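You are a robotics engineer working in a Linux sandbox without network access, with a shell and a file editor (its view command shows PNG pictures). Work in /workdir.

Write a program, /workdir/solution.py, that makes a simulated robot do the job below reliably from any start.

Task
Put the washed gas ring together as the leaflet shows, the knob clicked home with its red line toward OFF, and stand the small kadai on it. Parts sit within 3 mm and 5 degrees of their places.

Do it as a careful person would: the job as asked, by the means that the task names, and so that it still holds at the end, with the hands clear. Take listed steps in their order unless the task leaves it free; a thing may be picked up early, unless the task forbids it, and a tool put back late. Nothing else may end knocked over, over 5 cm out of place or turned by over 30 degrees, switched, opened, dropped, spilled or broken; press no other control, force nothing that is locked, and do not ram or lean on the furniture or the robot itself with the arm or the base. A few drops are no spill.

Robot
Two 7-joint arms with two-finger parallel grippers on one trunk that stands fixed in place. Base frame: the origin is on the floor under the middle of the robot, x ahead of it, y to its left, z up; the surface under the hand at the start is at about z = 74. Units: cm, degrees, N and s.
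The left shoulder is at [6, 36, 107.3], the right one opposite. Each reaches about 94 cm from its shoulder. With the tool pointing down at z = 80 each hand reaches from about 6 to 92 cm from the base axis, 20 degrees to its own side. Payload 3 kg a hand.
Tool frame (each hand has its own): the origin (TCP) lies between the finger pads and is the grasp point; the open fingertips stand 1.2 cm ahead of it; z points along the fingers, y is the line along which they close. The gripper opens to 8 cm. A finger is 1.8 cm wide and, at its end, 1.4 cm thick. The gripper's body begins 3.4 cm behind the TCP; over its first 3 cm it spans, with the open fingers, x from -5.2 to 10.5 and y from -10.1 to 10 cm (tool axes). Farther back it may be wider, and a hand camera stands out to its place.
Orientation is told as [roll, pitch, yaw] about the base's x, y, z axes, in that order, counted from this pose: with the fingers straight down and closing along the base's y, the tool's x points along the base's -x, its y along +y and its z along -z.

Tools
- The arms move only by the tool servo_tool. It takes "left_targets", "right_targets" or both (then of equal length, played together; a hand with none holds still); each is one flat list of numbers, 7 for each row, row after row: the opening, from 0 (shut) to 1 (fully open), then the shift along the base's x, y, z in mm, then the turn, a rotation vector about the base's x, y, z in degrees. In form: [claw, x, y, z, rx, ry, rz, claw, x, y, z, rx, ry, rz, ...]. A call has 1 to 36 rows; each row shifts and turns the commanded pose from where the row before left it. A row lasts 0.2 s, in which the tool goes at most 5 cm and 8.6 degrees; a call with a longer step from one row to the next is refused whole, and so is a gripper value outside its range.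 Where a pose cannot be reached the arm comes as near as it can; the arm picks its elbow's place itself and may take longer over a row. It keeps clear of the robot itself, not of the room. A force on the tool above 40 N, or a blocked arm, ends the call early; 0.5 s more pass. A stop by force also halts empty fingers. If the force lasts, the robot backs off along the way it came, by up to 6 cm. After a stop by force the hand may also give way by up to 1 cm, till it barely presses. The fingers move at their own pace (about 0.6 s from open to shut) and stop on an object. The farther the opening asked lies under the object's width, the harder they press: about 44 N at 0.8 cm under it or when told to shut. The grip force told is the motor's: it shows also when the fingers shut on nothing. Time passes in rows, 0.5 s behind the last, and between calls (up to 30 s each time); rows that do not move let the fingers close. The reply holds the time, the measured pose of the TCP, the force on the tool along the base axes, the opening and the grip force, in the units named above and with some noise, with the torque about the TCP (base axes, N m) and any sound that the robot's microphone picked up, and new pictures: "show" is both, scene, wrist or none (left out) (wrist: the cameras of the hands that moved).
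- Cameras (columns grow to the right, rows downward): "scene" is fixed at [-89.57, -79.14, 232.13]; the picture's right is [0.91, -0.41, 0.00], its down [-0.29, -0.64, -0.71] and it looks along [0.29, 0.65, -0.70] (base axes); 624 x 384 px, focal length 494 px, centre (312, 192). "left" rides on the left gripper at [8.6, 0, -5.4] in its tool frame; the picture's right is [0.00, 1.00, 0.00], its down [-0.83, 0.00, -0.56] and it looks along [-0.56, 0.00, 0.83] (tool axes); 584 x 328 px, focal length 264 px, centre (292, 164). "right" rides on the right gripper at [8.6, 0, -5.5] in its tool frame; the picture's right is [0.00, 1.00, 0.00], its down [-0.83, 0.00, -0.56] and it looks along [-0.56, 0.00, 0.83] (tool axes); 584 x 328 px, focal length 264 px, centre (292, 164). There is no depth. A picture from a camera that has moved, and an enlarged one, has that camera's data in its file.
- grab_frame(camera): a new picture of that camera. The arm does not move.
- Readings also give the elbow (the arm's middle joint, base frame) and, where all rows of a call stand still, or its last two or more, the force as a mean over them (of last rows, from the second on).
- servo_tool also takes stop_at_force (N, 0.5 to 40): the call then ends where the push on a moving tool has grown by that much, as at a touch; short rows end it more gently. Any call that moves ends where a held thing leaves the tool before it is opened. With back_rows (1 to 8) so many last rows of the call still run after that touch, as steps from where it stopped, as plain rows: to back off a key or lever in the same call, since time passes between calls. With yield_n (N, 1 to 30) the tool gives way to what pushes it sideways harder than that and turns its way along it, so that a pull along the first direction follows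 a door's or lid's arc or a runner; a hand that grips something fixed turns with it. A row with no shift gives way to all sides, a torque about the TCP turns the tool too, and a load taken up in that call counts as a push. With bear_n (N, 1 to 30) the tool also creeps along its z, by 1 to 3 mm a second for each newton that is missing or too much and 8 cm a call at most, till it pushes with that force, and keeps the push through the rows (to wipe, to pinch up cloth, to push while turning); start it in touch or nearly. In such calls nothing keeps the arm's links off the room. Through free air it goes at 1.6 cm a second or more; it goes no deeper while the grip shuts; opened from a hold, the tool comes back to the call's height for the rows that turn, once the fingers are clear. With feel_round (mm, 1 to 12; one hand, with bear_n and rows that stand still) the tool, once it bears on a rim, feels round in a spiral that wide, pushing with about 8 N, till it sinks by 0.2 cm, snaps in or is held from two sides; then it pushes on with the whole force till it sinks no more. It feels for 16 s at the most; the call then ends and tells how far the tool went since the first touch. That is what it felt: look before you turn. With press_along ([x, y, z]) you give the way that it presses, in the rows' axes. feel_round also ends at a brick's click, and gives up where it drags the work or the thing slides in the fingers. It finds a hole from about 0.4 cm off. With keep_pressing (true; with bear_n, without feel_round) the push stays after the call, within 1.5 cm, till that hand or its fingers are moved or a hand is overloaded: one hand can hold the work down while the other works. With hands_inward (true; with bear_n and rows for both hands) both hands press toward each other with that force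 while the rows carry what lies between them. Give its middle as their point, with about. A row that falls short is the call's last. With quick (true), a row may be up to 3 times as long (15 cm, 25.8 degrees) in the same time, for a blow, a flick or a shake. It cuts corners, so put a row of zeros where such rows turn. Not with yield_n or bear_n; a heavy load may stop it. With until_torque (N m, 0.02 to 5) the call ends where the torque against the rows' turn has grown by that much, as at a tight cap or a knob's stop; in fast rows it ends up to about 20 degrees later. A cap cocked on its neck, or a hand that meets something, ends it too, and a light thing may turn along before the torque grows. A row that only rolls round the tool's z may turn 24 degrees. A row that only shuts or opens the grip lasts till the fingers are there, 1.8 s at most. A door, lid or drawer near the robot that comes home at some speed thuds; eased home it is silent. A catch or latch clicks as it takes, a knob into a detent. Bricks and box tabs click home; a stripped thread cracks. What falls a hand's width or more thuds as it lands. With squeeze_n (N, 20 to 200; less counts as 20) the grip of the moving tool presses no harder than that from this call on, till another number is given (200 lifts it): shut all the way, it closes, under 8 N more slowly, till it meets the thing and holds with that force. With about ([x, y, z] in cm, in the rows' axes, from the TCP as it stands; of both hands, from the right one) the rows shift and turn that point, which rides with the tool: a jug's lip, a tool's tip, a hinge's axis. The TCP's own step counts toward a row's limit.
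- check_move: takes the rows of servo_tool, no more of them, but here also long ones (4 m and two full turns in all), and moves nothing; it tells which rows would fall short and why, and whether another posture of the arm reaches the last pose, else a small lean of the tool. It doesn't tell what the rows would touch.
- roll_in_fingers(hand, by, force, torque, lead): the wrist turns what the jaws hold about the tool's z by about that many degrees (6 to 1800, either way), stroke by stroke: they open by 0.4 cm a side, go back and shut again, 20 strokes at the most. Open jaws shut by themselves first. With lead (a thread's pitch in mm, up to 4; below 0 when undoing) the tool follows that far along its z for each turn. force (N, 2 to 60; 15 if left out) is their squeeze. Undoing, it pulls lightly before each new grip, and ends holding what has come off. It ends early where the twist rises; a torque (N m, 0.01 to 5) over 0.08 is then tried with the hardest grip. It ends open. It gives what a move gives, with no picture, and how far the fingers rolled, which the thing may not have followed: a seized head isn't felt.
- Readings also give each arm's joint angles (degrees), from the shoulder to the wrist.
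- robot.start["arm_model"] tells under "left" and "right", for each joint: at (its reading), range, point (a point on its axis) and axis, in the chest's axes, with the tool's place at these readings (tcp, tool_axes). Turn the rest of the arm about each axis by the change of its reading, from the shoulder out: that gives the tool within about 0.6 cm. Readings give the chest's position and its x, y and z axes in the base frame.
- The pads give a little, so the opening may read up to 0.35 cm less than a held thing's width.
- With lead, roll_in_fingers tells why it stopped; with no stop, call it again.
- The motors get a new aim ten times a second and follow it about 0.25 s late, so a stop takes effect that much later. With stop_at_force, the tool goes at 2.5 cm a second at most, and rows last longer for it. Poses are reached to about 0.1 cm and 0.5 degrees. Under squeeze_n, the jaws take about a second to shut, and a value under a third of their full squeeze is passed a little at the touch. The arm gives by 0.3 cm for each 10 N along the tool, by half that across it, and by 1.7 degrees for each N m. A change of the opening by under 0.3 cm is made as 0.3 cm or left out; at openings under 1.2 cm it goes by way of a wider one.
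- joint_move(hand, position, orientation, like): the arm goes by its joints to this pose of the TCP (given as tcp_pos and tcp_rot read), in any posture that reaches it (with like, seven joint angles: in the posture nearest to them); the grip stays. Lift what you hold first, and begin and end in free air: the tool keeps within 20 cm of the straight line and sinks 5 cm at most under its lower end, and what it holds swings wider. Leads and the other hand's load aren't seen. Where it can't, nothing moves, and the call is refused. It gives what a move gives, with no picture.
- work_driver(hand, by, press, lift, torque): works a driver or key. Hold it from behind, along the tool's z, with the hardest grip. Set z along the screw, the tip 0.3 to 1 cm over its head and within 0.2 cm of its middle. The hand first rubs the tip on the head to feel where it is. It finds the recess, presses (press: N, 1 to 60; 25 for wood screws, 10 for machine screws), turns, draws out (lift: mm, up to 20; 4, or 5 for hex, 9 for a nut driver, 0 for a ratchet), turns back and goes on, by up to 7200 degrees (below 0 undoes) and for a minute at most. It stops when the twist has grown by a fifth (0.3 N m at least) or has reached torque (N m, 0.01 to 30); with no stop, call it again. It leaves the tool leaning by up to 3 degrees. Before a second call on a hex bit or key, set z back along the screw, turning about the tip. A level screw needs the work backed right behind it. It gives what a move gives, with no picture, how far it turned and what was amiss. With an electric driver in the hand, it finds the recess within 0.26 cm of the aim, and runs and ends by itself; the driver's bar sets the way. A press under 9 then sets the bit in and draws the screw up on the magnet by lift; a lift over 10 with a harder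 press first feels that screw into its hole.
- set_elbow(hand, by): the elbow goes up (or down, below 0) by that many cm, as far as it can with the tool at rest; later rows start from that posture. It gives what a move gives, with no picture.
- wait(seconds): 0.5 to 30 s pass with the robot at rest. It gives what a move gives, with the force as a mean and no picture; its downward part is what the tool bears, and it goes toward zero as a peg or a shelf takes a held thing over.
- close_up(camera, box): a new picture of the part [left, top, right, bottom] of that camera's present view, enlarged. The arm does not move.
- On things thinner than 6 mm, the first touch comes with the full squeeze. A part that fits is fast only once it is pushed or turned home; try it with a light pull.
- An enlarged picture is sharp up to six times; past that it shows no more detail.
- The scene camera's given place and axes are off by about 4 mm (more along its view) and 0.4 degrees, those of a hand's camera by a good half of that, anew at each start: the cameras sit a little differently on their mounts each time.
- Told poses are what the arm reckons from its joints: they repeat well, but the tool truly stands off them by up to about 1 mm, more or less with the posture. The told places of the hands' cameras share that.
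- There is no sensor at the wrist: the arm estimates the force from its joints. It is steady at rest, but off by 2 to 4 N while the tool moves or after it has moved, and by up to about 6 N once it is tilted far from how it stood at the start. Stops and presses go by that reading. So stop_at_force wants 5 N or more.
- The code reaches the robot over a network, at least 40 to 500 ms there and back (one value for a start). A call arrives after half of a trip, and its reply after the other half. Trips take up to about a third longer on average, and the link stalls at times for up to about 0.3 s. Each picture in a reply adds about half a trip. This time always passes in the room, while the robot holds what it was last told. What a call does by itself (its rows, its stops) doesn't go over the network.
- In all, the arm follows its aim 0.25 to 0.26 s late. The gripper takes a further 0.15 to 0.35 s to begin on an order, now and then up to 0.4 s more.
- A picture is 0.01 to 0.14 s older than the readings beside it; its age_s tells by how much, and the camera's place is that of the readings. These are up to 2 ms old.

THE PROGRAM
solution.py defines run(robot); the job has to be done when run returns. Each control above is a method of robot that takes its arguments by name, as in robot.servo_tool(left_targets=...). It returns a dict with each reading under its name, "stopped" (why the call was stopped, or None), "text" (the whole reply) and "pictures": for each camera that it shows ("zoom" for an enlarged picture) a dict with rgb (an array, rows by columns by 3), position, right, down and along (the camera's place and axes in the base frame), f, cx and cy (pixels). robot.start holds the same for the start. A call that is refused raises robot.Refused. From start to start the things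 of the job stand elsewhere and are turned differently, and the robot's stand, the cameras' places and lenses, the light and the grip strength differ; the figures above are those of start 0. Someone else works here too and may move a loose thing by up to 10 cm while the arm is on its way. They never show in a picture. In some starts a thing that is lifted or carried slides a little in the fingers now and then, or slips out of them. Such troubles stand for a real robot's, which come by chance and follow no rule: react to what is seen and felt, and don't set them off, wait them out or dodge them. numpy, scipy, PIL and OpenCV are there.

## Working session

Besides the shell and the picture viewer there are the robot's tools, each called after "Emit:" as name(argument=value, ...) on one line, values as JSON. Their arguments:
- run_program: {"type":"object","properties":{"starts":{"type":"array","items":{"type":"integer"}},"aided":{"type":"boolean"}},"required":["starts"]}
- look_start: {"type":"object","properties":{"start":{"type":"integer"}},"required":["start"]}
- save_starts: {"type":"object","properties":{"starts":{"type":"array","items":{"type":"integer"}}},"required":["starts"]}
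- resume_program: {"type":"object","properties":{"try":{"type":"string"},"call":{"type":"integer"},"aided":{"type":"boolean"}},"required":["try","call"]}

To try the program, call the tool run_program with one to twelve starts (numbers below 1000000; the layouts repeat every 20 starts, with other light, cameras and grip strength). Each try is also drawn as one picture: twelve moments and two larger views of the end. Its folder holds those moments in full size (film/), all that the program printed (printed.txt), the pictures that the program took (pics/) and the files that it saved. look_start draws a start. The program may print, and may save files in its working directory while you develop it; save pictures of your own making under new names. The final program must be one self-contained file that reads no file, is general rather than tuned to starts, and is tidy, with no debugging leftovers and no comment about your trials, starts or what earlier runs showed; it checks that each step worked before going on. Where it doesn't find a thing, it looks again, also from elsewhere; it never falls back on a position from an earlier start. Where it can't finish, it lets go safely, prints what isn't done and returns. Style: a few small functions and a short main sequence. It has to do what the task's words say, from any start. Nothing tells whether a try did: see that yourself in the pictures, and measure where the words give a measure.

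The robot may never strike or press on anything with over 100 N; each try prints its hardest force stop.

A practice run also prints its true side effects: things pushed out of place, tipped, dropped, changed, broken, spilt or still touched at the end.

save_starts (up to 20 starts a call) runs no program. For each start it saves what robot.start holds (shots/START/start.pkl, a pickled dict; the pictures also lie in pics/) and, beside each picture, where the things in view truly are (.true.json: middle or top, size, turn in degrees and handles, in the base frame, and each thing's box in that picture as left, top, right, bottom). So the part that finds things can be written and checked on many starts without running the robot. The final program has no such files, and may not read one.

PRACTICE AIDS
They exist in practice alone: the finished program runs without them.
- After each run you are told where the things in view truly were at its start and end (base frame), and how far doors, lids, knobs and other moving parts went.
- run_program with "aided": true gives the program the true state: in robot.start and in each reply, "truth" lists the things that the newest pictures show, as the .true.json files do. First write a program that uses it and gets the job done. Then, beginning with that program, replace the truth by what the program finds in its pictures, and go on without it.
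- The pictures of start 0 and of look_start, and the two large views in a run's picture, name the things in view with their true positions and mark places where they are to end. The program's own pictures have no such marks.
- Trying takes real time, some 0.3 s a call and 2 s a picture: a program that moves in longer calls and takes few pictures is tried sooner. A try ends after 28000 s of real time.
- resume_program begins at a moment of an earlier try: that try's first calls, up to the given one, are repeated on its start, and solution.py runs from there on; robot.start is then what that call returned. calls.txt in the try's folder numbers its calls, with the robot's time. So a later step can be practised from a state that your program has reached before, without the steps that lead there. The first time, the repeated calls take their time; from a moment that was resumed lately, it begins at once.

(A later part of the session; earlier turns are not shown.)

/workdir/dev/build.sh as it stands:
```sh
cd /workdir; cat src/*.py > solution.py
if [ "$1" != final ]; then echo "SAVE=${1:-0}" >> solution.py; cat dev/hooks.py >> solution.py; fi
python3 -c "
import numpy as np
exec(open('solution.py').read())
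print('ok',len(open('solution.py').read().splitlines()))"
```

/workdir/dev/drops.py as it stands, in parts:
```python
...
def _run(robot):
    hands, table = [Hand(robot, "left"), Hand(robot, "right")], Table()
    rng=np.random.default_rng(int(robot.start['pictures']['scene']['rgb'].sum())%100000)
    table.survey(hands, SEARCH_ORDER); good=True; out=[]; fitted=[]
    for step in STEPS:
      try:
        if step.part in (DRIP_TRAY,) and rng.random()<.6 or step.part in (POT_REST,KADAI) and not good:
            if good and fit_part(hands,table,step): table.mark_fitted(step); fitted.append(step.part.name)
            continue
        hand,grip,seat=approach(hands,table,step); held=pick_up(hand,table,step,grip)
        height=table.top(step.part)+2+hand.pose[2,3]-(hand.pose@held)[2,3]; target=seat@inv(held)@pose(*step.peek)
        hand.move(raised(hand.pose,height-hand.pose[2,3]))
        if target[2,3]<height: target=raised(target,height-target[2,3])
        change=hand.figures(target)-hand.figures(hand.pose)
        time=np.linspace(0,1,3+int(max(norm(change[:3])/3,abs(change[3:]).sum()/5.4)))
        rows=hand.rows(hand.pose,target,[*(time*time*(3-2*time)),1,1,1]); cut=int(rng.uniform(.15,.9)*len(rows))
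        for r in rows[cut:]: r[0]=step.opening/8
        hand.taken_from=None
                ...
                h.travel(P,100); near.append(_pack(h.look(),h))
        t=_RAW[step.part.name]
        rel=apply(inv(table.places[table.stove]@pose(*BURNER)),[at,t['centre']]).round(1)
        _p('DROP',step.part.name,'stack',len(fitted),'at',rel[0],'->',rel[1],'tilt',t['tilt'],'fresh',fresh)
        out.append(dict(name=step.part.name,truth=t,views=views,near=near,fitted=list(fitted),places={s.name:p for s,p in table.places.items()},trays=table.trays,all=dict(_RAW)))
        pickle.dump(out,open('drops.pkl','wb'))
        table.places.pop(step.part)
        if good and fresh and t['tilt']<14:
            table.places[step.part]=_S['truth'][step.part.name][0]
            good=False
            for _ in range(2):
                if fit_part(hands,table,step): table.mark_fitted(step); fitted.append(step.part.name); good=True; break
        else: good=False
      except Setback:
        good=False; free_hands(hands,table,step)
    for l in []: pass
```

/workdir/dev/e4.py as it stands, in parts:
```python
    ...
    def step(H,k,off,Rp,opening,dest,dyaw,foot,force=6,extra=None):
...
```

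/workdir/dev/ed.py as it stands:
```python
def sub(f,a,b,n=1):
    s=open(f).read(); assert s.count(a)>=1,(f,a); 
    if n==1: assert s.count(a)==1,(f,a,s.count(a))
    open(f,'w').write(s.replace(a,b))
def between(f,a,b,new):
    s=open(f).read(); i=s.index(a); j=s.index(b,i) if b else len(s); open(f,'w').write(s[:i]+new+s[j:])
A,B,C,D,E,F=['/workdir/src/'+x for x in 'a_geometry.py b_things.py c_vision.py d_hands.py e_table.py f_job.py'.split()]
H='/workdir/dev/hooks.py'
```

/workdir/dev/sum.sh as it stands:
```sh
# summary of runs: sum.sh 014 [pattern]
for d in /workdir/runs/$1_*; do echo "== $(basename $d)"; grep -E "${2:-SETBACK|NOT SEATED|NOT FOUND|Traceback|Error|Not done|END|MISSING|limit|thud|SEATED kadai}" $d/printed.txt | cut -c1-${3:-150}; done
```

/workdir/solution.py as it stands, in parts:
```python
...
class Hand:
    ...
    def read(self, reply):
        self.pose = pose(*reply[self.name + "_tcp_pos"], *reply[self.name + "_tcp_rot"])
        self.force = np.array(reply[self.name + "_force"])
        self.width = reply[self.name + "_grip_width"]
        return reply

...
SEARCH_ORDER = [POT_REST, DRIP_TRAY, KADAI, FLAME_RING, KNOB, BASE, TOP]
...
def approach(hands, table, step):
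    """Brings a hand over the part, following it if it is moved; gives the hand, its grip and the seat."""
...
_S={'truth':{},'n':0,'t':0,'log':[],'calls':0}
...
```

Emit:
run_program(starts=[0,1,4,5,7,8,9,10,11,12], aided=true)

```text
start 0: the program ran to its end; ended at 92 s after 61 calls; force stops 0; side effects: none; picture: runs/019_start0/film.png
truly, at the start (base frame, cm): single gas ring middle [50.4, 29.3, 78.2], turned -90.0 degrees; round drip tray middle [37.3, 66.0, 75.0], turned -90.0 degrees; grey burner base middle [41.3, 7.5, 75.5], turned -90.0 degrees; brass flame ring middle [34.3, 1.5, 75.0], turned -90.0 degrees; black burner top middle [41.4, -4.5, 75.1], turned -90.0 degrees; four prong pot rest middle [54.1, 57.2, 77.4], turned -90.0 degrees; small aluminium kadai middle [54.9, -1.2, 77.5], turned -90.0 degrees; teal drying tray middle [46.9, -1.3, 74.6], turned -90.0 degrees; yellow napkin middle [66.1, -30.9, 74.6], its own corners [[58.7, -30.8, 74.1], [48.4, -40.4, 74.2], [67.1, -24.7, 74.2], [85.5, -24.3, 74.9]], 54% lying open
truly, at the end (base frame, cm): single gas ring middle [50.4, 29.3, 78.2], turned -90.0 degrees; round drip tray middle [53.1, 29.3, 80.6], turned -89.0 degrees; grey burner base middle [53.1, 29.3, 82.3], turned -91.0 degrees; brass flame ring middle [34.3, 1.5, 75.0], turned -90.0 degrees; black burner top middle [41.4, -4.5, 75.1], turned -90.0 degrees; four prong pot rest middle [54.1, 57.2, 77.4], turned -90.0 degrees; small aluminium kadai middle [54.9, -1.2, 77.5], turned -90.0 degrees; gas ring leaflet middle [77.7, 32.4, 87.3], turned -94.0 degrees; teal drying tray middle [46.9, -1.3, 74.6], turned -90.0 degrees
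.09 -0.01  0.  ] yaw 0 tilt 0
  50.6 #36 grip burner base left [41.18 7.31 76.10 | 0.0 -0.0 -50.0] seat [53.16 29.27 81.18 | -0.0 0.0 -0.4] clear 0.9
  56.1 #40    see l o008 burner base score 0.71 vis 0.79 [41.34 7.51 74.30 | 0.0 0.0 -0.2]  err [ 0.04  0.01 -0.1 ] yaw 0.0 truetilt 0
  58.2 #43    see l o009 burner base score 0.75 vis 0.73 [41.36 7.48 74.31 | 0.0 0.0 0.8]  err [ 0.06 -0.02 -0.09] yaw 0.0 truetilt 0
  64.7 #45    open 0 w 5.22 F [ 0.7 -1.6 -0.1]
  66.7 #48    see l o010 burner base score 0.72 vis 0.59 [41.32 7.50 76.34 | 0.1 0.1 0.5]  err [ 0.02 -0.   -0.06] yaw 0.0 truetilt 0
Traceback (most recent call last):
  File "solution.py", line 956, in run
    try: _run(_Robot(robot))
         ~~~~^^^^^^^^^^^^^^^
  File "solution.py", line 992, in _run
    t=_RAW[step.part.name]; c=t['centre']; fresh=_S['t']-t['when']<15
                                                 ~~~~~~~^~~~~~~~~~
TypeError: unsupported operand type(s) for -: 'float' and 'NoneType'
  91.3 #61 END cpu 6

start 1: the program ran to its end; ended at 82 s after 60 calls; force stops 0; side effects: none; picture: runs/019_start1/film.png
truly, at the start (base frame, cm): single gas ring middle [52.9, 17.3, 78.2], turned 92.0 degrees; round drip tray middle [35.8, 53.9, 75.0], turned -91.0 degrees; grey burner base middle [40.6, -2.6, 75.5], turned 111.0 degrees; brass flame ring middle [34.9, -10.8, 75.0], turned -88.0 degrees; black burner top middle [42.1, -16.6, 75.1], turned -88.0 degrees; four prong pot rest middle [52.5, 44.9, 77.4], turned -91.0 degrees; small aluminium kadai middle [55.9, -9.6, 77.5], turned -90.0 degrees; black gas ring knob middle [37.2, -25.2, 75.6], turned -12.0 degrees; gas ring leaflet middle [78.0, 18.0, 87.3], turned -90.0 degrees; teal drying tray middle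 [47.5, -13.2, 74.6], turned -88.0 degrees; blue drying tray middle [45.0, 48.6, 74.6], turned -91.0 degrees; yellow napkin middle [66.1, -41.0, 74.6], its own corners [[58.6, -40.8, 74.1], [48.4, -50.4, 74.2], [67.1, -34.8, 74.2], [85.5, -34.3, 74.9]], 54% lying open
truly, at the end (base frame, cm): single gas ring middle [52.9, 17.3, 78.2], turned 92.0 degrees; round drip tray middle [50.1, 17.1, 80.6], turned -86.0 degrees; grey burner base middle [48.2, 13.4, 81.9], turned 117.0 degrees; brass flame ring middle [34.9, -10.8, 75.0], turned -88.0 degrees; black burner top middle [42.1, -16.6, 75.1], turned -88.0 degrees; four prong pot rest middle [52.5, 44.9, 77.4], turned -91.0 degrees; small aluminium kadai middle [55.9, -9.6, 77.5], turned -90.0 degrees; black gas ring knob middle [37.2, -25.2, 75.6], turned -12.0 degrees; gas ring leaflet middle [78.0, 18.0, 87.3], turned -90.0 degrees; teal drying tray middle [47.5, -13.2, 74.6], turned -88.0 degrees
09 0.  ] yaw 0 tilt 0
  44.7 #35 grip burner base left [40.52 -2.57 76.10 | -0.0 0.0 -70.0] seat [50.07 17.12 81.19 | 0.0 -0.0 3.0] clear 0.6
  50.1 #39    see l o008 burner base score 0.70 vis 0.79 [40.65 -2.63 74.35 | -0.0 -0.0 -2.0]  err [ 0.05 -0.03 -0.05] yaw 0.0 truetilt 0
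  51.8 #42    see l o009 burner base score 0.72 vis 0.73 [40.64 -2.66 74.33 | 0.0 0.0 -2.2]  err [ 0.04 -0.06 -0.07] yaw 0.0 truetilt 0
  57.5 #44    open 0 w 5.33 F [-0.5 -2.3  2. ]
  59.5 #47    see l o010 burner base score 0.72 vis 0.66 [40.73 -2.69 76.35 | 0.1 -0.1 -1.9]  err [ 0.03 -0.09 -0.05] yaw 0.0 truetilt 0
Traceback (most recent call last):
  File "solution.py", line 956, in run
    try: _run(_Robot(robot))
         ~~~~^^^^^^^^^^^^^^^
  File "solution.py", line 992, in _run
    t=_RAW[step.part.name]; c=t['centre']; fresh=_S['t']-t['when']<15
                                                 ~~~~~~~^~~~~~~~~~
TypeError: unsupported operand type(s) for -: 'float' and 'NoneType'
  82.2 #60 END cpu 6

start 4: the program ran to its end; ended at 60 s after 33 calls; force stops 0; side effects: none; picture: runs/019_start4/film.png
truly, at the start (base frame, cm): single gas ring middle [46.1, 12.5, 78.2], turned -82.0 degrees; grey burner base middle [42.1, -12.9, 75.5], turned 88.0 degrees; brass flame ring middle [34.4, -8.6, 75.0], turned -83.0 degrees; black burner top middle [41.5, -20.2, 75.1], turned -90.0 degrees; four prong pot rest middle [55.1, 39.3, 77.4], turned -92.0 degrees; small aluminium kadai middle [55.0, -17.0, 77.5], turned -90.0 degrees; black gas ring knob middle [33.1, -34.5, 75.2], turned 98.0 degrees; yellow napkin middle [66.1, -45.9, 74.6], its own corners [[58.7, -45.8, 74.1], [48.4, -55.4, 74.2], [67.1, -39.7, 74.2], [85.5, -39.3, 74.9]], 54% lying open; gas ring leaflet middle [78.3, 11.8, 87.3], turned -89.0 degrees; teal drying tray middle [47.0, -17.0, 74.6], turned -90.0 degrees
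truly, at the end (base frame, cm): single gas ring middle [46.1, 12.5, 78.2], turned -82.0 degrees; round drip tray middle [43.3, 14.9, 82.0], turned -85.0 degrees; grey burner base middle [42.1, -12.9, 75.5], turned 88.0 degrees; brass flame ring middle [34.4, -8.6, 75.0], turned -83.0 degrees; black burner top middle [41.5, -20.2, 75.1], turned -90.0 degrees; four prong pot rest middle [55.1, 39.3, 77.4], turned -92.0 degrees; small aluminium kadai middle [55.0, -17.0, 77.5], turned -90.0 degrees; black gas ring knob middle [33.1, -34.5, 75.2], turned 98.0 degrees; gas ring leaflet middle [78.3, 11.8, 87.3], turned -89.0 degrees; teal drying tray middle [47.0, -17.0, 74.6], turned -90.0 degrees
 -0.17 -0.  ] yaw 0.0 truetilt 0
  17.2 #8 grip drip tray left [38.78 48.71 76.10 | 0.0 0.0 -20.0] seat [48.93 12.66 80.00 | -0.0 0.0 8.0] clear 1.4
  22.1 #12    see l o001 drip tray score 0.83 vis 0.90 [38.70 48.73 74.38 | -0.0 0.0 0.0]  err [-0.   -0.07 -0.02] yaw 0.0 truetilt 0
  24.4 #15    see l o002 drip tray score 0.85 vis 0.82 [38.69 48.75 74.37 | -0.0 -0.0 1.0]  err [-0.01 -0.05 -0.03] yaw 0.0 truetilt 0
  30.9 #17    open 0 w 5.34 F [ 0.2 -0.9 -1.7]
  33.0 #20    see l o003 drip tray score 0.81 vis 0.63 [38.63 48.70 76.33 | -0.3 -0.2 0.7]  err [ 0.03  0.   -0.07] yaw 0.0 truetilt 0
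Traceback (most recent call last):
  File "solution.py", line 956, in run
    try: _run(_Robot(robot))
         ~~~~^^^^^^^^^^^^^^^
  File "solution.py", line 992, in _run
    t=_RAW[step.part.name]; c=t['centre']; fresh=_S['t']-t['when']<15
                                                 ~~~~~~~^~~~~~~~~~
TypeError: unsupported operand type(s) for -: 'float' and 'NoneType'
  59.5 #33 END cpu 4

start 5: the program ran to its end; ended at 55 s after 32 calls; force stops 0; side effects: none; picture: runs/019_start5/film.png
truly, at the start (base frame, cm): single gas ring middle [42.9, 28.3, 78.2], turned -88.0 degrees; round drip tray middle [38.8, 68.0, 75.0], turned -91.0 degrees; grey burner base middle [41.9, 4.0, 75.5], turned 89.0 degrees; brass flame ring middle [33.8, 7.3, 75.0], turned 9.0 degrees; black burner top middle [40.8, -4.5, 75.1], turned -91.0 degrees; four prong pot rest middle [55.6, 59.0, 77.4], turned -91.0 degrees; small aluminium kadai middle [54.4, -1.6, 77.5], turned -91.0 degrees; black gas ring knob middle [39.8, -13.0, 75.6], turned -154.0 degrees; teal drying tray middle [46.4, -1.4, 74.6], turned -91.0 degrees; gas ring leaflet middle [78.0, 28.0, 87.3], turned -90.0 degrees; blue drying tray middle [48.0, 62.7, 74.6], turned -91.0 degrees
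truly, at the end (base frame, cm): single gas ring middle [42.9, 28.3, 78.2], turned -88.0 degrees; round drip tray middle [39.2, 55.4, 75.5], turned -90.0 degrees; grey burner base middle [41.9, 4.0, 75.5], turned 89.0 degrees; brass flame ring middle [33.8, 7.3, 75.0], turned 9.0 degrees; black burner top middle [40.8, -4.5, 75.1], turned -91.0 degrees; four prong pot rest middle [55.6, 59.0, 77.4], turned -91.0 degrees; small aluminium kadai middle [54.4, -1.6, 77.5], turned -91.0 degrees; black gas ring knob middle [39.8, -13.0, 75.6], turned -154.0 degrees; gas ring leaflet middle [78.0, 28.0, 87.3], turned -90.0 degrees; teal drying tray middle [46.4, -1.4, 74.6], turned -91.0 degrees
 0
  14.6 #7 grip drip tray left [38.82 67.78 76.10 | 0.0 0.0 0.0] seat [45.52 28.20 80.00 | 0.0 -0.0 1.6] clear 1.3
  20.1 #11    see l o001 drip tray score 0.85 vis 0.90 [38.87 67.95 74.34 | -0.0 0.0 1.0]  err [ 0.07 -0.05 -0.06] yaw 0.0 truetilt 0
  22.5 #14    see l o002 drip tray score 0.86 vis 0.80 [38.88 67.96 74.32 | -0.0 0.0 1.0]  err [ 0.08 -0.04 -0.08] yaw 0.0 truetilt 0
  28.8 #16    open 0 w 5.53 F [-1.2 -0.1 -0.1]
  30.9 #19    see l o003 drip tray score 0.85 vis 0.61 [38.89 67.98 76.29 | -0.2 -0.1 1.1]  err [-0.01 -0.02 -0.01] yaw 0.0 truetilt 0
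  35.8 #21    ! servo_tool  thud
Traceback (most recent call last):
  File "solution.py", line 956, in run
    try: _run(_Robot(robot))
         ~~~~^^^^^^^^^^^^^^^
  File "solution.py", line 992, in _run
    t=_RAW[step.part.name]; c=t['centre']; fresh=_S['t']-t['when']<15
                                                 ~~~~~~~^~~~~~~~~~
TypeError: unsupported operand type(s) for -: 'float' and 'NoneType'
  54.1 #32 END cpu 5

start 7: the program ran to its end; ended at 55 s after 32 calls; force stops 0; side effects: none; picture: runs/019_start7/film.png
truly, at the start (base frame, cm): single gas ring middle [66.5, 8.0, 78.2], turned -101.0 degrees; round drip tray middle [54.3, 47.4, 75.0], turned -90.0 degrees; grey burner base middle [56.5, -13.2, 75.5], turned -90.0 degrees; brass flame ring middle [49.5, -19.2, 75.0], turned -90.0 degrees; black burner top middle [56.5, -25.2, 75.1], turned -90.0 degrees; four prong pot rest middle [71.0, 38.6, 77.4], turned -90.0 degrees; small aluminium kadai middle [70.0, -22.0, 77.5], turned -90.0 degrees; black gas ring knob middle [60.4, -38.8, 75.2], turned 173.0 degrees; teal drying tray middle [62.0, -22.0, 74.6], turned -90.0 degrees; gas ring leaflet middle [93.0, 8.0, 87.3], turned -90.0 degrees; yellow napkin middle [81.1, -50.9, 74.6], its own corners [[73.7, -50.8, 74.1], [63.4, -60.4, 74.2], [82.1, -44.7, 74.2], [100.5, -44.3, 74.9]], 54% lying open
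truly, at the end (base frame, cm): single gas ring middle [66.5, 8.0, 78.2], turned -101.0 degrees; round drip tray middle [56.2, 39.1, 75.4], turned -93.0 degrees; grey burner base middle [56.5, -13.2, 75.5], turned -90.0 degrees; brass flame ring middle [49.5, -19.2, 75.0], turned -90.0 degrees; black burner top middle [56.5, -25.2, 75.1], turned -90.0 degrees; four prong pot rest middle [71.0, 38.6, 77.4], turned -90.0 degrees; small aluminium kadai middle [70.0, -22.0, 77.5], turned -90.0 degrees; black gas ring knob middle [60.4, -38.8, 75.2], turned 173.0 degrees; blue drying tray middle [63.4, 42.2, 74.6], turned -90.0 degrees; teal drying tray middle [62.0, -22.0, 74.6], turned -90.0 degrees; gas ring leaflet middle [93.0, 8.0, 87.3], turned -90.0 degrees
 0
  15.0 #7 grip drip tray left [54.15 47.75 76.10 | 0.0 -0.0 0.0] seat [69.16 8.09 80.00 | 0.0 -0.0 -10.3] clear 1.3
  19.6 #11    see l o001 drip tray score 0.85 vis 0.90 [54.28 47.51 74.33 | 0.0 0.0 0.6]  err [-0.02  0.11 -0.07] yaw 0.0 truetilt 0
  21.9 #14    see l o002 drip tray score 0.87 vis 0.81 [54.28 47.48 74.33 | 0.0 -0.0 0.1]  err [-0.02  0.08 -0.07] yaw 0.0 truetilt 0
  28.2 #16    open 0 w 5.54 F [-0.2 -0.4 -0.6]
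  30.3 #19    see l o003 drip tray score 0.84 vis 0.61 [54.26 47.51 76.34 | 0.2 -0.3 0.1]  err [ 0.06  0.01 -0.06] yaw 0.0 truetilt 0
  34.8 #21    ! servo_tool  thud
Traceback (most recent call last):
  File "solution.py", line 956, in run
    try: _run(_Robot(robot))
         ~~~~^^^^^^^^^^^^^^^
  File "solution.py", line 992, in _run
    t=_RAW[step.part.name]; c=t['centre']; fresh=_S['t']-t['when']<15
                                                 ~~~~~~~^~~~~~~~~~
TypeError: unsupported operand type(s) for -: 'float' and 'NoneType'
  54.0 #32 END cpu 4

start 8: the program ran to its end; ended at 99 s after 62 calls; force stops 0; side effects: none; picture: runs/019_start8/film.png
truly, at the start (base frame, cm): single gas ring middle [50.8, 14.0, 78.2], turned -83.0 degrees; round drip tray middle [35.9, 49.4, 75.0], turned -88.0 degrees; grey burner base middle [41.9, -7.2, 75.5], turned -87.0 degrees; brass flame ring middle [34.5, -12.2, 75.0], turned -97.0 degrees; black burner top middle [42.5, -19.2, 75.1], turned -87.0 degrees; four prong pot rest middle [53.1, 41.3, 77.4], turned -88.0 degrees; small aluminium kadai middle [55.8, -15.4, 77.5], turned -87.0 degrees; black gas ring knob middle [32.2, -34.3, 75.2], turned -89.0 degrees; gas ring leaflet middle [78.0, 13.0, 87.3], turned -90.0 degrees; teal drying tray middle [47.8, -15.8, 74.6], turned -87.0 degrees; blue drying tray middle [45.3, 44.6, 74.6], turned -88.0 degrees; yellow napkin middle [66.1, -45.9, 74.6], its own corners [[58.7, -45.8, 74.1], [48.4, -55.4, 74.2], [67.1, -39.7, 74.2], [85.5, -39.3, 74.9]], 54% lying open
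truly, at the end (base frame, cm): single gas ring middle [50.8, 14.0, 78.2], turned -83.0 degrees; round drip tray middle [53.6, 14.3, 80.6], turned -77.0 degrees; grey burner base middle [47.2, 2.4, 81.1], turned -86.0 degrees; brass flame ring middle [34.5, -12.2, 75.0], turned -97.0 degrees; black burner top middle [42.5, -19.2, 75.1], turned -87.0 degrees; four prong pot rest middle [53.1, 41.3, 77.4], turned -88.0 degrees; small aluminium kadai middle [55.8, -15.4, 77.5], turned -87.0 degrees; black gas ring knob middle [32.2, -34.3, 75.2], turned -89.0 degrees; gas ring leaflet middle [78.0, 13.0, 87.3], turned -90.0 degrees; teal drying tray middle [47.8, -15.8, 74.6], turned -87.0 degrees
-0.05  0.  ] yaw 0 tilt 0
  55.0 #37 grip burner base left [41.93 -7.33 76.10 | 0.0 0.0 -50.0] seat [53.55 14.33 81.18 | -0.0 0.0 6.7] clear 0.9
  60.9 #41    see l o008 burner base score 0.61 vis 0.79 [41.88 -7.25 74.32 | -0.0 -0.0 -2.1]  err [-0.02 -0.05 -0.08] yaw 0.0 truetilt 0
  63.5 #44    see l o009 burner base score 0.68 vis 0.73 [41.88 -7.22 74.30 | -0.0 0.0 -2.1]  err [-0.02 -0.02 -0.1 ] yaw 0.0 truetilt 0
  70.1 #46    open 0 w 5.32 F [0.1 1.3 0.1]
  72.3 #49    see l o010 burner base score 0.61 vis 0.63 [41.89 -7.25 76.28 | 0.2 0.2 -2.4]  err [-0.01  0.05 -0.12] yaw 0.0 truetilt 0
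Traceback (most recent call last):
  File "solution.py", line 956, in run
    try: _run(_Robot(robot))
         ~~~~^^^^^^^^^^^^^^^
  File "solution.py", line 992, in _run
    t=_RAW[step.part.name]; c=t['centre']; fresh=_S['t']-t['when']<15
                                                 ~~~~~~~^~~~~~~~~~
TypeError: unsupported operand type(s) for -: 'float' and 'NoneType'
  98.4 #62 END cpu 6

start 9: the program ran to its end; ended at 110 s after 66 calls; force stops 0; side effects: none; picture: runs/019_start9/film.png
truly, at the start (base frame, cm): single gas ring middle [57.3, 18.4, 78.2], turned -176.0 degrees; round drip tray middle [42.9, 58.6, 75.0], turned -97.0 degrees; grey burner base middle [46.5, -3.2, 75.5], turned -90.0 degrees; brass flame ring middle [38.5, -7.9, 75.0], turned -170.0 degrees; black burner top middle [46.5, -15.2, 75.1], turned -90.0 degrees; four prong pot rest middle [58.5, 47.9, 77.4], turned -97.0 degrees; small aluminium kadai middle [60.0, -12.0, 77.5], turned -90.0 degrees; black gas ring knob middle [37.0, -20.6, 75.6], turned -50.0 degrees; teal drying tray middle [52.0, -12.0, 74.6], turned -90.0 degrees; gas ring leaflet middle [81.2, 9.3, 87.3], turned -90.0 degrees; yellow napkin middle [71.1, -40.9, 74.6], its own corners [[63.7, -40.8, 74.1], [53.4, -50.4, 74.2], [72.1, -34.7, 74.2], [90.5, -34.3, 74.9]], 54% lying open; blue drying tray middle [51.4, 52.4, 74.6], turned -97.0 degrees
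truly, at the end (base frame, cm): single gas ring middle [57.3, 18.4, 78.2], turned -176.0 degrees; round drip tray middle [57.5, 15.6, 80.6], turned -91.0 degrees; grey burner base middle [53.0, 7.4, 81.7], turned -89.0 degrees; brass flame ring middle [38.5, -7.9, 75.0], turned -170.0 degrees; black burner top middle [46.5, -15.2, 75.1], turned -90.0 degrees; four prong pot rest middle [58.5, 47.9, 77.4], turned -97.0 degrees; small aluminium kadai middle [60.0, -12.0, 77.5], turned -90.0 degrees; black gas ring knob middle [37.0, -20.6, 75.6], turned -50.0 degrees; gas ring leaflet middle [81.2, 9.3, 87.3], turned -90.0 degrees; teal drying tray middle [52.0, -12.0, 74.6], turned -90.0 degrees
 ] yaw 0.0 truetilt 0
  68.0 #42 grip burner base left [46.56 -3.17 76.00 | 0.0 -0.0 -55.4] seat [57.49 15.62 81.18 | 0.0 0.0 4.0] clear 0.8
  71.2 #45    see l o009 burner base score 0.67 vis 0.80 [46.51 -3.20 74.32 | -0.0 -0.0 -4.0]  err [ 0.01  0.   -0.08] yaw 0.0 truetilt 0
  73.9 #48    see l o010 burner base score 0.69 vis 0.73 [46.50 -3.18 74.28 | 0.0 -0.0 -4.0]  err [ 0.    0.02 -0.12] yaw 0.0 truetilt 0
  81.0 #50    open 0 w 5.33 F [-0.8  0.1  0.4]
  83.2 #53    see l o011 burner base score 0.64 vis 0.65 [46.55 -3.25 76.30 | 0.2 -0.2 -3.9]  err [ 0.05 -0.05 -0.1 ] yaw 0.0 truetilt 0
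Traceback (most recent call last):
  File "solution.py", line 956, in run
    try: _run(_Robot(robot))
         ~~~~^^^^^^^^^^^^^^^
  File "solution.py", line 992, in _run
    t=_RAW[step.part.name]; c=t['centre']; fresh=_S['t']-t['when']<15
                                                 ~~~~~~~^~~~~~~~~~
TypeError: unsupported operand type(s) for -: 'float' and 'NoneType'
 109.3 #66 END cpu 6

start 10: the program ran to its end; ended at 106 s after 68 calls; force stops 0; side effects: none; picture: runs/019_start10/film.png
truly, at the start (base frame, cm): single gas ring middle [54.0, 22.9, 78.2], turned -84.0 degrees; round drip tray middle [46.7, 60.5, 75.0], turned -93.0 degrees; grey burner base middle [51.9, 2.9, 75.5], turned -90.0 degrees; brass flame ring middle [44.9, -3.1, 75.0], turned -90.0 degrees; black burner top middle [51.9, -9.1, 75.1], turned -90.0 degrees; four prong pot rest middle [63.0, 50.9, 77.4], turned -93.0 degrees; small aluminium kadai middle [65.4, -5.9, 77.5], turned -90.0 degrees; black gas ring knob middle [43.7, -16.5, 75.6], turned -4.0 degrees; teal drying tray middle [57.4, -5.9, 74.6], turned -90.0 degrees; gas ring leaflet middle [87.5, 19.7, 87.3], turned -92.0 degrees; blue drying tray middle [55.6, 54.9, 74.6], turned -93.0 degrees
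truly, at the end (base frame, cm): single gas ring middle [54.0, 22.9, 78.2], turned -84.0 degrees; round drip tray middle [56.8, 23.2, 80.6], turned -89.0 degrees; grey burner base middle [51.9, 2.9, 75.5], turned -90.0 degrees; brass flame ring middle [49.5, 7.6, 76.1], turned -89.0 degrees; black burner top middle [51.9, -9.1, 75.1], turned -90.0 degrees; four prong pot rest middle [63.0, 50.9, 77.4], turned -93.0 degrees; small aluminium kadai middle [65.4, -5.9, 77.5], turned -90.0 degrees; black gas ring knob middle [43.7, -16.5, 75.6], turned -4.0 degrees; gas ring leaflet middle [87.5, 19.7, 87.3], turned -92.0 degrees; teal drying tray middle [57.4, -5.9, 74.6], turned -90.0 degrees
.8 F [-1.6 -0.4  1.6]
  66.4 #43 grip flame ring left [44.90 -3.14 75.90 | -0.0 -0.0 -20.0] seat [56.76 23.21 82.78 | -0.0 0.0 5.6] clear 1.4
  70.1 #47    see l o009 flame ring score 0.92 vis 0.78 [44.94 -3.11 74.32 | -0.0 -0.0 -2.0]  err [ 0.04 -0.01 -0.08] yaw 0.0 truetilt 0
  72.5 #50    see l o010 flame ring score 0.92 vis 0.78 [44.92 -3.09 74.28 | -0.0 -0.0 -3.2]  err [ 0.02  0.01 -0.12] yaw 0.0 truetilt 0
  78.3 #52    open 0 w 5.76 F [-0.9 -0.8  1.3]
  80.5 #55    see l o011 flame ring score 0.87 vis 0.73 [44.93 -3.11 76.22 | -0.3 -0.2 -3.1]  err [ 0.03 -0.01 -0.18] yaw 0.0 truetilt 0
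Traceback (most recent call last):
  File "solution.py", line 956, in run
    try: _run(_Robot(robot))
         ~~~~^^^^^^^^^^^^^^^
  File "solution.py", line 992, in _run
    t=_RAW[step.part.name]; c=t['centre']; fresh=_S['t']-t['when']<15
                                                 ~~~~~~~^~~~~~~~~~
TypeError: unsupported operand type(s) for -: 'float' and 'NoneType'
 105.1 #68 END cpu 7

start 11: the program ran to its end; ended at 55 s after 33 calls; force stops 0; side effects: none; picture: runs/019_start11/film.png
truly, at the start (base frame, cm): single gas ring middle [45.5, 13.2, 78.2], turned 101.0 degrees; round drip tray middle [38.0, 49.9, 75.0], turned -93.0 degrees; grey burner base middle [42.5, -9.0, 75.5], turned -95.0 degrees; brass flame ring middle [35.0, -14.4, 75.0], turned -95.0 degrees; black burner top middle [41.5, -21.0, 75.1], turned -95.0 degrees; four prong pot rest middle [54.4, 40.3, 77.4], turned -93.0 degrees; small aluminium kadai middle [55.2, -18.9, 77.5], turned -95.0 degrees; black gas ring knob middle [34.6, -28.3, 75.6], turned 110.0 degrees; teal drying tray middle [47.2, -18.2, 74.6], turned -95.0 degrees; gas ring leaflet middle [78.0, 13.0, 87.3], turned -90.0 degrees; yellow napkin middle [66.1, -45.9, 74.6], its own corners [[58.7, -45.8, 74.1], [48.4, -55.4, 74.2], [67.1, -39.7, 74.2], [85.5, -39.3, 74.9]], 54% lying open; blue drying tray middle [47.0, 44.3, 74.6], turned -93.0 degrees
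truly, at the end (base frame, cm): single gas ring middle [45.5, 13.2, 78.2], turned 101.0 degrees; round drip tray middle [37.2, 14.1, 81.9], turned -111.0 degrees; grey burner base middle [42.5, -9.0, 75.5], turned -95.0 degrees; brass flame ring middle [35.0, -14.4, 75.0], turned -95.0 degrees; black burner top middle [41.5, -21.0, 75.1], turned -95.0 degrees; four prong pot rest middle [54.4, 40.3, 77.4], turned -93.0 degrees; small aluminium kadai middle [55.2, -18.9, 77.5], turned -95.0 degrees; black gas ring knob middle [34.6, -28.3, 75.6], turned 110.0 degrees; gas ring leaflet middle [78.0, 13.0, 87.3], turned -90.0 degrees; teal drying tray middle [47.2, -18.2, 74.6], turned -95.0 degrees
0.03  0.  ] yaw 0.0 truetilt 0
  15.7 #8 grip drip tray left [37.97 49.59 76.10 | 0.0 -0.0 -0.0] seat [42.62 12.48 80.00 | -0.0 0.0 -19.6] clear 1.3
  20.1 #12    see l o001 drip tray score 0.84 vis 0.90 [38.04 49.87 74.37 | -0.0 0.0 1.6]  err [ 0.04 -0.03 -0.03] yaw 0.0 truetilt 0
  22.0 #15    see l o002 drip tray score 0.86 vis 0.81 [38.04 49.90 74.36 | -0.0 0.0 -0.0]  err [ 0.04 -0.   -0.04] yaw 0.0 truetilt 0
  27.9 #17    open 0 w 5.52 F [ 1.4 -1.  -1. ]
  29.9 #20    see l o003 drip tray score 0.83 vis 0.62 [38.05 49.98 76.32 | -0.4 -0.2 0.2]  err [ 0.05 -0.02 -0.08] yaw 0.0 truetilt 0
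Traceback (most recent call last):
  File "solution.py", line 956, in run
    try: _run(_Robot(robot))
         ~~~~^^^^^^^^^^^^^^^
  File "solution.py", line 992, in _run
    t=_RAW[step.part.name]; c=t['centre']; fresh=_S['t']-t['when']<15
                                                 ~~~~~~~^~~~~~~~~~
TypeError: unsupported operand type(s) for -: 'float' and 'NoneType'
  54.7 #33 END cpu 4

start 12: the program ran to its end; ended at 83 s after 50 calls; force stops 0; side effects: none; picture: runs/019_start12/film.png
truly, at the start (base frame, cm): single gas ring middle [55.8, 23.3, 78.2], turned -80.0 degrees; round drip tray middle [42.5, 59.8, 75.0], turned -92.0 degrees; grey burner base middle [47.9, 1.0, 75.5], turned -94.0 degrees; brass flame ring middle [40.5, -4.5, 75.0], turned -94.0 degrees; black burner top middle [47.1, -10.9, 75.1], turned -94.0 degrees; four prong pot rest middle [58.9, 50.3, 77.4], turned -92.0 degrees; small aluminium kadai middle [60.8, -8.7, 77.5], turned -94.0 degrees; black gas ring knob middle [45.8, -19.3, 75.6], turned 49.0 degrees; teal drying tray middle [52.8, -8.1, 74.6], turned -94.0 degrees; blue drying tray middle [51.5, 54.2, 74.6], turned -92.0 degrees; yellow napkin middle [71.1, -35.9, 74.6], its own corners [[63.7, -35.8, 74.1], [53.4, -45.4, 74.2], [72.1, -29.7, 74.2], [90.5, -29.3, 74.9]], 54% lying open; gas ring leaflet middle [83.0, 23.0, 87.3], turned -90.0 degrees
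truly, at the end (base frame, cm): single gas ring middle [55.8, 23.3, 78.2], turned -80.0 degrees; round drip tray middle [42.7, 54.2, 75.0], turned -92.0 degrees; grey burner base middle [48.0, 1.1, 75.5], turned -94.0 degrees; brass flame ring middle [42.7, 1.8, 75.9], turned -108.0 degrees; black burner top middle [47.1, -10.9, 75.1], turned -94.0 degrees; four prong pot rest middle [58.9, 50.3, 77.4], turned -92.0 degrees; small aluminium kadai middle [60.8, -8.7, 77.5], turned -94.0 degrees; black gas ring knob middle [45.8, -19.2, 75.6], turned 49.0 degrees; gas ring leaflet middle [83.0, 23.0, 87.3], turned -90.0 degrees; teal drying tray middle [52.8, -8.1, 74.6], turned -94.0 degrees
 grip flame ring left [40.73 -4.31 75.90 | 0.0 0.0 -20.0] seat [58.67 23.87 82.80 | 0.0 -0.0 10.2] clear 1.4
  46.2 #29    see l o004 flame ring score 0.88 vis 0.78 [40.60 -4.45 74.27 | -0.0 -0.0 -2.3]  err [ 0.1   0.05 -0.13] yaw 0.0 truetilt 0
  48.5 #32    see l o005 flame ring score 0.89 vis 0.78 [40.58 -4.43 74.30 | -0.0 -0.0 -1.1]  err [ 0.08  0.07 -0.1 ] yaw 0.0 truetilt 0
  55.0 #34    open 0 w 5.74 F [-0.4  0.2  0.1]
  57.2 #37    see l o006 flame ring score 0.86 vis 0.71 [40.59 -4.45 76.37 | -0.1 -0.0 -1.4]  err [ 0.09  0.05 -0.13] yaw 0.0 truetilt 0
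  61.9 #39    ! servo_tool  thud
Traceback (most recent call last):
  File "solution.py", line 956, in run
    try: _run(_Robot(robot))
         ~~~~^^^^^^^^^^^^^^^
  File "solution.py", line 992, in _run
    t=_RAW[step.part.name]; c=t['centre']; fresh=_S['t']-t['when']<15
                                                 ~~~~~~~^~~~~~~~~~
TypeError: unsupported operand type(s) for -: 'float' and 'NoneType'
  82.5 #50 END cpu 6
```

```bash
cd /workdir; for s in 9 10 12; do echo == $s; grep -E "burner base|SETBACK|!" runs/019_start$s/printed.txt | cut -c1-170 | head -9; done; sed -i "s/when=r.get('t'))/when=_S['t'])/" dev/drops.py
```

```text
== 9
  12.9 #6 survey burner base [46.64 -3.08 74.40 | 0.0 0.0 -0.0] err [ 0.14  0.12 -0.  ] yaw 0.0 truetilt 0
  61.5 #37 grip burner base left [46.64 -3.08 76.10 | -0.0 0.0 -60.0] seat [57.49 15.62 81.18 | 0.0 0.0 4.0] clear 0.9
  68.0 #41    see l o008 burner base score 0.66 vis 0.79 [46.56 -3.17 74.30 | -0.0 -0.0 -5.4]  err [ 0.06  0.03 -0.1 ] yaw 0.0 truetilt 0
  68.0 #42 grip burner base left [46.56 -3.17 76.00 | 0.0 -0.0 -55.4] seat [57.49 15.62 81.18 | 0.0 0.0 4.0] clear 0.8
  71.2 #45    see l o009 burner base score 0.67 vis 0.80 [46.51 -3.20 74.32 | -0.0 -0.0 -4.0]  err [ 0.01  0.   -0.08] yaw 0.0 truetilt 0
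  73.9 #48    see l o010 burner base score 0.69 vis 0.73 [46.50 -3.18 74.28 | 0.0 -0.0 -4.0]  err [ 0.    0.02 -0.12] yaw 0.0 truetilt 0
  83.2 #53    see l o011 burner base score 0.64 vis 0.65 [46.55 -3.25 76.30 | 0.2 -0.2 -3.9]  err [ 0.05 -0.05 -0.1 ] yaw 0.0 truetilt 0
== 10
   8.8 #5 survey burner base [51.86 -9.01 74.40 | -0.0 -0.0 0.0] err [ -0.04 -11.91   0.  ] yaw 0.0 truetilt 0
  54.9 #36 grip burner base left [51.86 -9.01 76.10 | -0.0 -0.0 -10.0] seat [56.76 23.21 81.18 | -0.0 0.0 5.6] clear 1.2
  61.0 #39    NOT FOUND burner base 0.32 o008
  61.0 #39       search left burner base 0.21 [52.26 -9.45 74.40 | 0.0 -0.0 -0.0]
  61.0 #39 SETBACK the burner base is not where it was [51.83, -8.95, 84.12]
== 12
   7.3 #6 survey burner base [47.55 -10.64 74.40 | -0.0 0.0 -0.0] err [ -0.35 -11.64  -0.  ] yaw 0.0 truetilt 0
  23.7 #14 SETBACK the drip tray has been moved [42.53, 59.81, 79.55]
  29.1 #18 grip burner base left [47.55 -10.64 76.10 | -0.0 -0.0 -20.0] seat [58.67 23.87 81.20 | 0.0 -0.0 10.2] clear 1.1
  37.0 #21    NOT FOUND burner base 0.27 o003
  37.0 #21       search left burner base 0.18 [47.54 -11.39 74.40 | 0.0 0.0 -0.0]
  37.0 #21 SETBACK the burner base is not where it was [47.51, -10.6, 84.15]
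  61.9 #39    ! servo_tool  thud
```

```bash
cd /workdir; python3 - <<'EOF'
exec(open('dev/ed.py').read())
sub('dev/drops.py',"good=True; out=[]; fitted=[]","""good=True; out=[]; fitted=[]
    for s in SEARCH_ORDER:
        if s.name in _S['truth']: table.places[s]=_S['truth'][s.name][0]""")
sub('dev/drops.py',"        hand,grip,seat=approach(","        table.places[step.part]=_S['truth'][step.part.name][0]\n        hand,grip,seat=approach(")
EOF
sh dev/build.sh 0; cat dev/drops.py >> solution.py
```

```text
ok 959
```

Emit:
run_program(starts=[13], aided=true)

```text
start 13: the program ran to its end; ended at 320 s after 194 calls; force stops 0; side effects: none; picture: runs/020_start13/film.png
truly, at the start (base frame, cm): single gas ring middle [56.1, 27.8, 78.2], turned -85.0 degrees; round drip tray middle [41.8, 62.4, 75.0], turned -86.0 degrees; grey burner base middle [47.1, 6.5, 75.5], turned -91.0 degrees; brass flame ring middle [40.0, 0.6, 75.0], turned -91.0 degrees; black burner top middle [46.9, -5.5, 75.1], turned -91.0 degrees; four prong pot rest middle [59.2, 54.9, 77.4], turned -86.0 degrees; small aluminium kadai middle [60.4, -2.6, 77.5], turned -91.0 degrees; black gas ring knob middle [37.9, -13.4, 75.6], turned 179.0 degrees; teal drying tray middle [52.4, -2.4, 74.6], turned -91.0 degrees; yellow napkin middle [71.1, -31.0, 74.6], its own corners [[63.6, -30.8, 74.1], [53.4, -40.4, 74.2], [72.1, -24.8, 74.2], [90.5, -24.3, 74.9]], 54% lying open; blue drying tray middle [51.4, 57.9, 74.6], turned -86.0 degrees; gas ring leaflet middle [82.9, 31.3, 87.3], turned -88.0 degrees
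truly, at the end (base frame, cm): single gas ring middle [56.1, 27.8, 78.2], turned -85.0 degrees; round drip tray middle [58.9, 28.1, 80.6], turned -84.0 degrees; grey burner base middle [55.8, 24.7, 81.8], turned -86.0 degrees; brass flame ring middle [48.0, 12.5, 75.7], turned -76.0 degrees; black burner top middle [59.9, 29.1, 82.7], turned -56.0 degrees; four prong pot rest middle [59.2, 54.9, 77.4], turned -86.0 degrees; small aluminium kadai middle [60.4, -2.6, 77.5], turned -91.0 degrees; black gas ring knob middle [42.0, 16.1, 75.2], turned -3.0 degrees; teal drying tray middle [52.4, -2.4, 74.6], turned -91.0 degrees; gas ring leaflet middle [82.9, 31.3, 87.3], turned -88.0 degrees
 255.5 #161 grip knob right [37.90 -13.40 76.35 | 0.0 0.0 21.5] seat [46.99 19.41 80.28 | 0.0 0.0 95.2] clear -0.1
 261.4 #165    see r o021 knob score 0.72 vis 0.72 [37.93 -13.42 74.36 | -0.0 -0.0 -1.3]  err [ 0.03 -0.02 -0.04] yaw -0.3 truetilt 0
 263.6 #168    see r o022 knob score 0.70 vis 0.72 [37.92 -13.45 74.33 | -0.0 -0.0 -1.5]  err [ 0.02 -0.05 -0.07] yaw -0.5 truetilt 0
 267.9 #169    ! servo_tool stopped in row 14 (right hand): the force on the tool changed by as much as was asked; the None
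 267.9 #169    feel off [0.04 0.15 0.23] F [-0.6 -0.4  2.4]
 269.6 #170    open 0 w 2.73 F [-0.4 -0.5  2.3]
 271.7 #173    see r o023 knob score 0.68 vis 0.60 [37.87 -13.42 76.34 | 0.1 0.3 -1.0]  err [-0.03 -0.02 -0.06] yaw -0.0 truetilt 0
 271.7 #173    held [-0.12 -0.00 -2.16 | 0.1 0.2 -22.1] was [0.00 0.00 -1.95 | 0.0 0.0 -22.5] w 2.73
 278.0 #175    ! servo_tool  thud
 319.8 #194 DROP knob stack 1 at [-15.5 -15.    9.7] -> [-17.9 -10.4  -4.8] tilt 0 fresh True
 319.8 #194 END cpu 10
```

```bash
cd /workdir; sh dev/sum.sh 020 "DROP|SETBACK|SEATED|Error|END"
```

```text
== 020_start13
  50.4 #36 SEATED drip tray [0.02 0.06 -0.09 | 0.0 0.0 0.0] TRUE [ 0.02 -0.05  0.  ] yaw 0 tilt 0
 110.2 #70 DROP burner base stack 1 at [-0.3 -0.6 10.8] -> [-3.3 -3.1  1.9] tilt 13 fresh True
 127.3 #88 SETBACK something is in the way at the burner base [55.71, 24.46, 82.81]
 191.5 #125 DROP flame ring stack 1 at [-14.2 -17.1   8.7] -> [-12.2 -14.5  -4.3] tilt 22 fresh True
 249.4 #158 DROP burner top stack 1 at [ 0.2  0.  13.3] -> [1.1 1.  2.7] tilt 44 fresh True
 319.8 #194 DROP knob stack 1 at [-15.5 -15.    9.7] -> [-17.9 -10.4  -4.8] tilt 0 fresh True
 319.8 #194 END cpu 10
```

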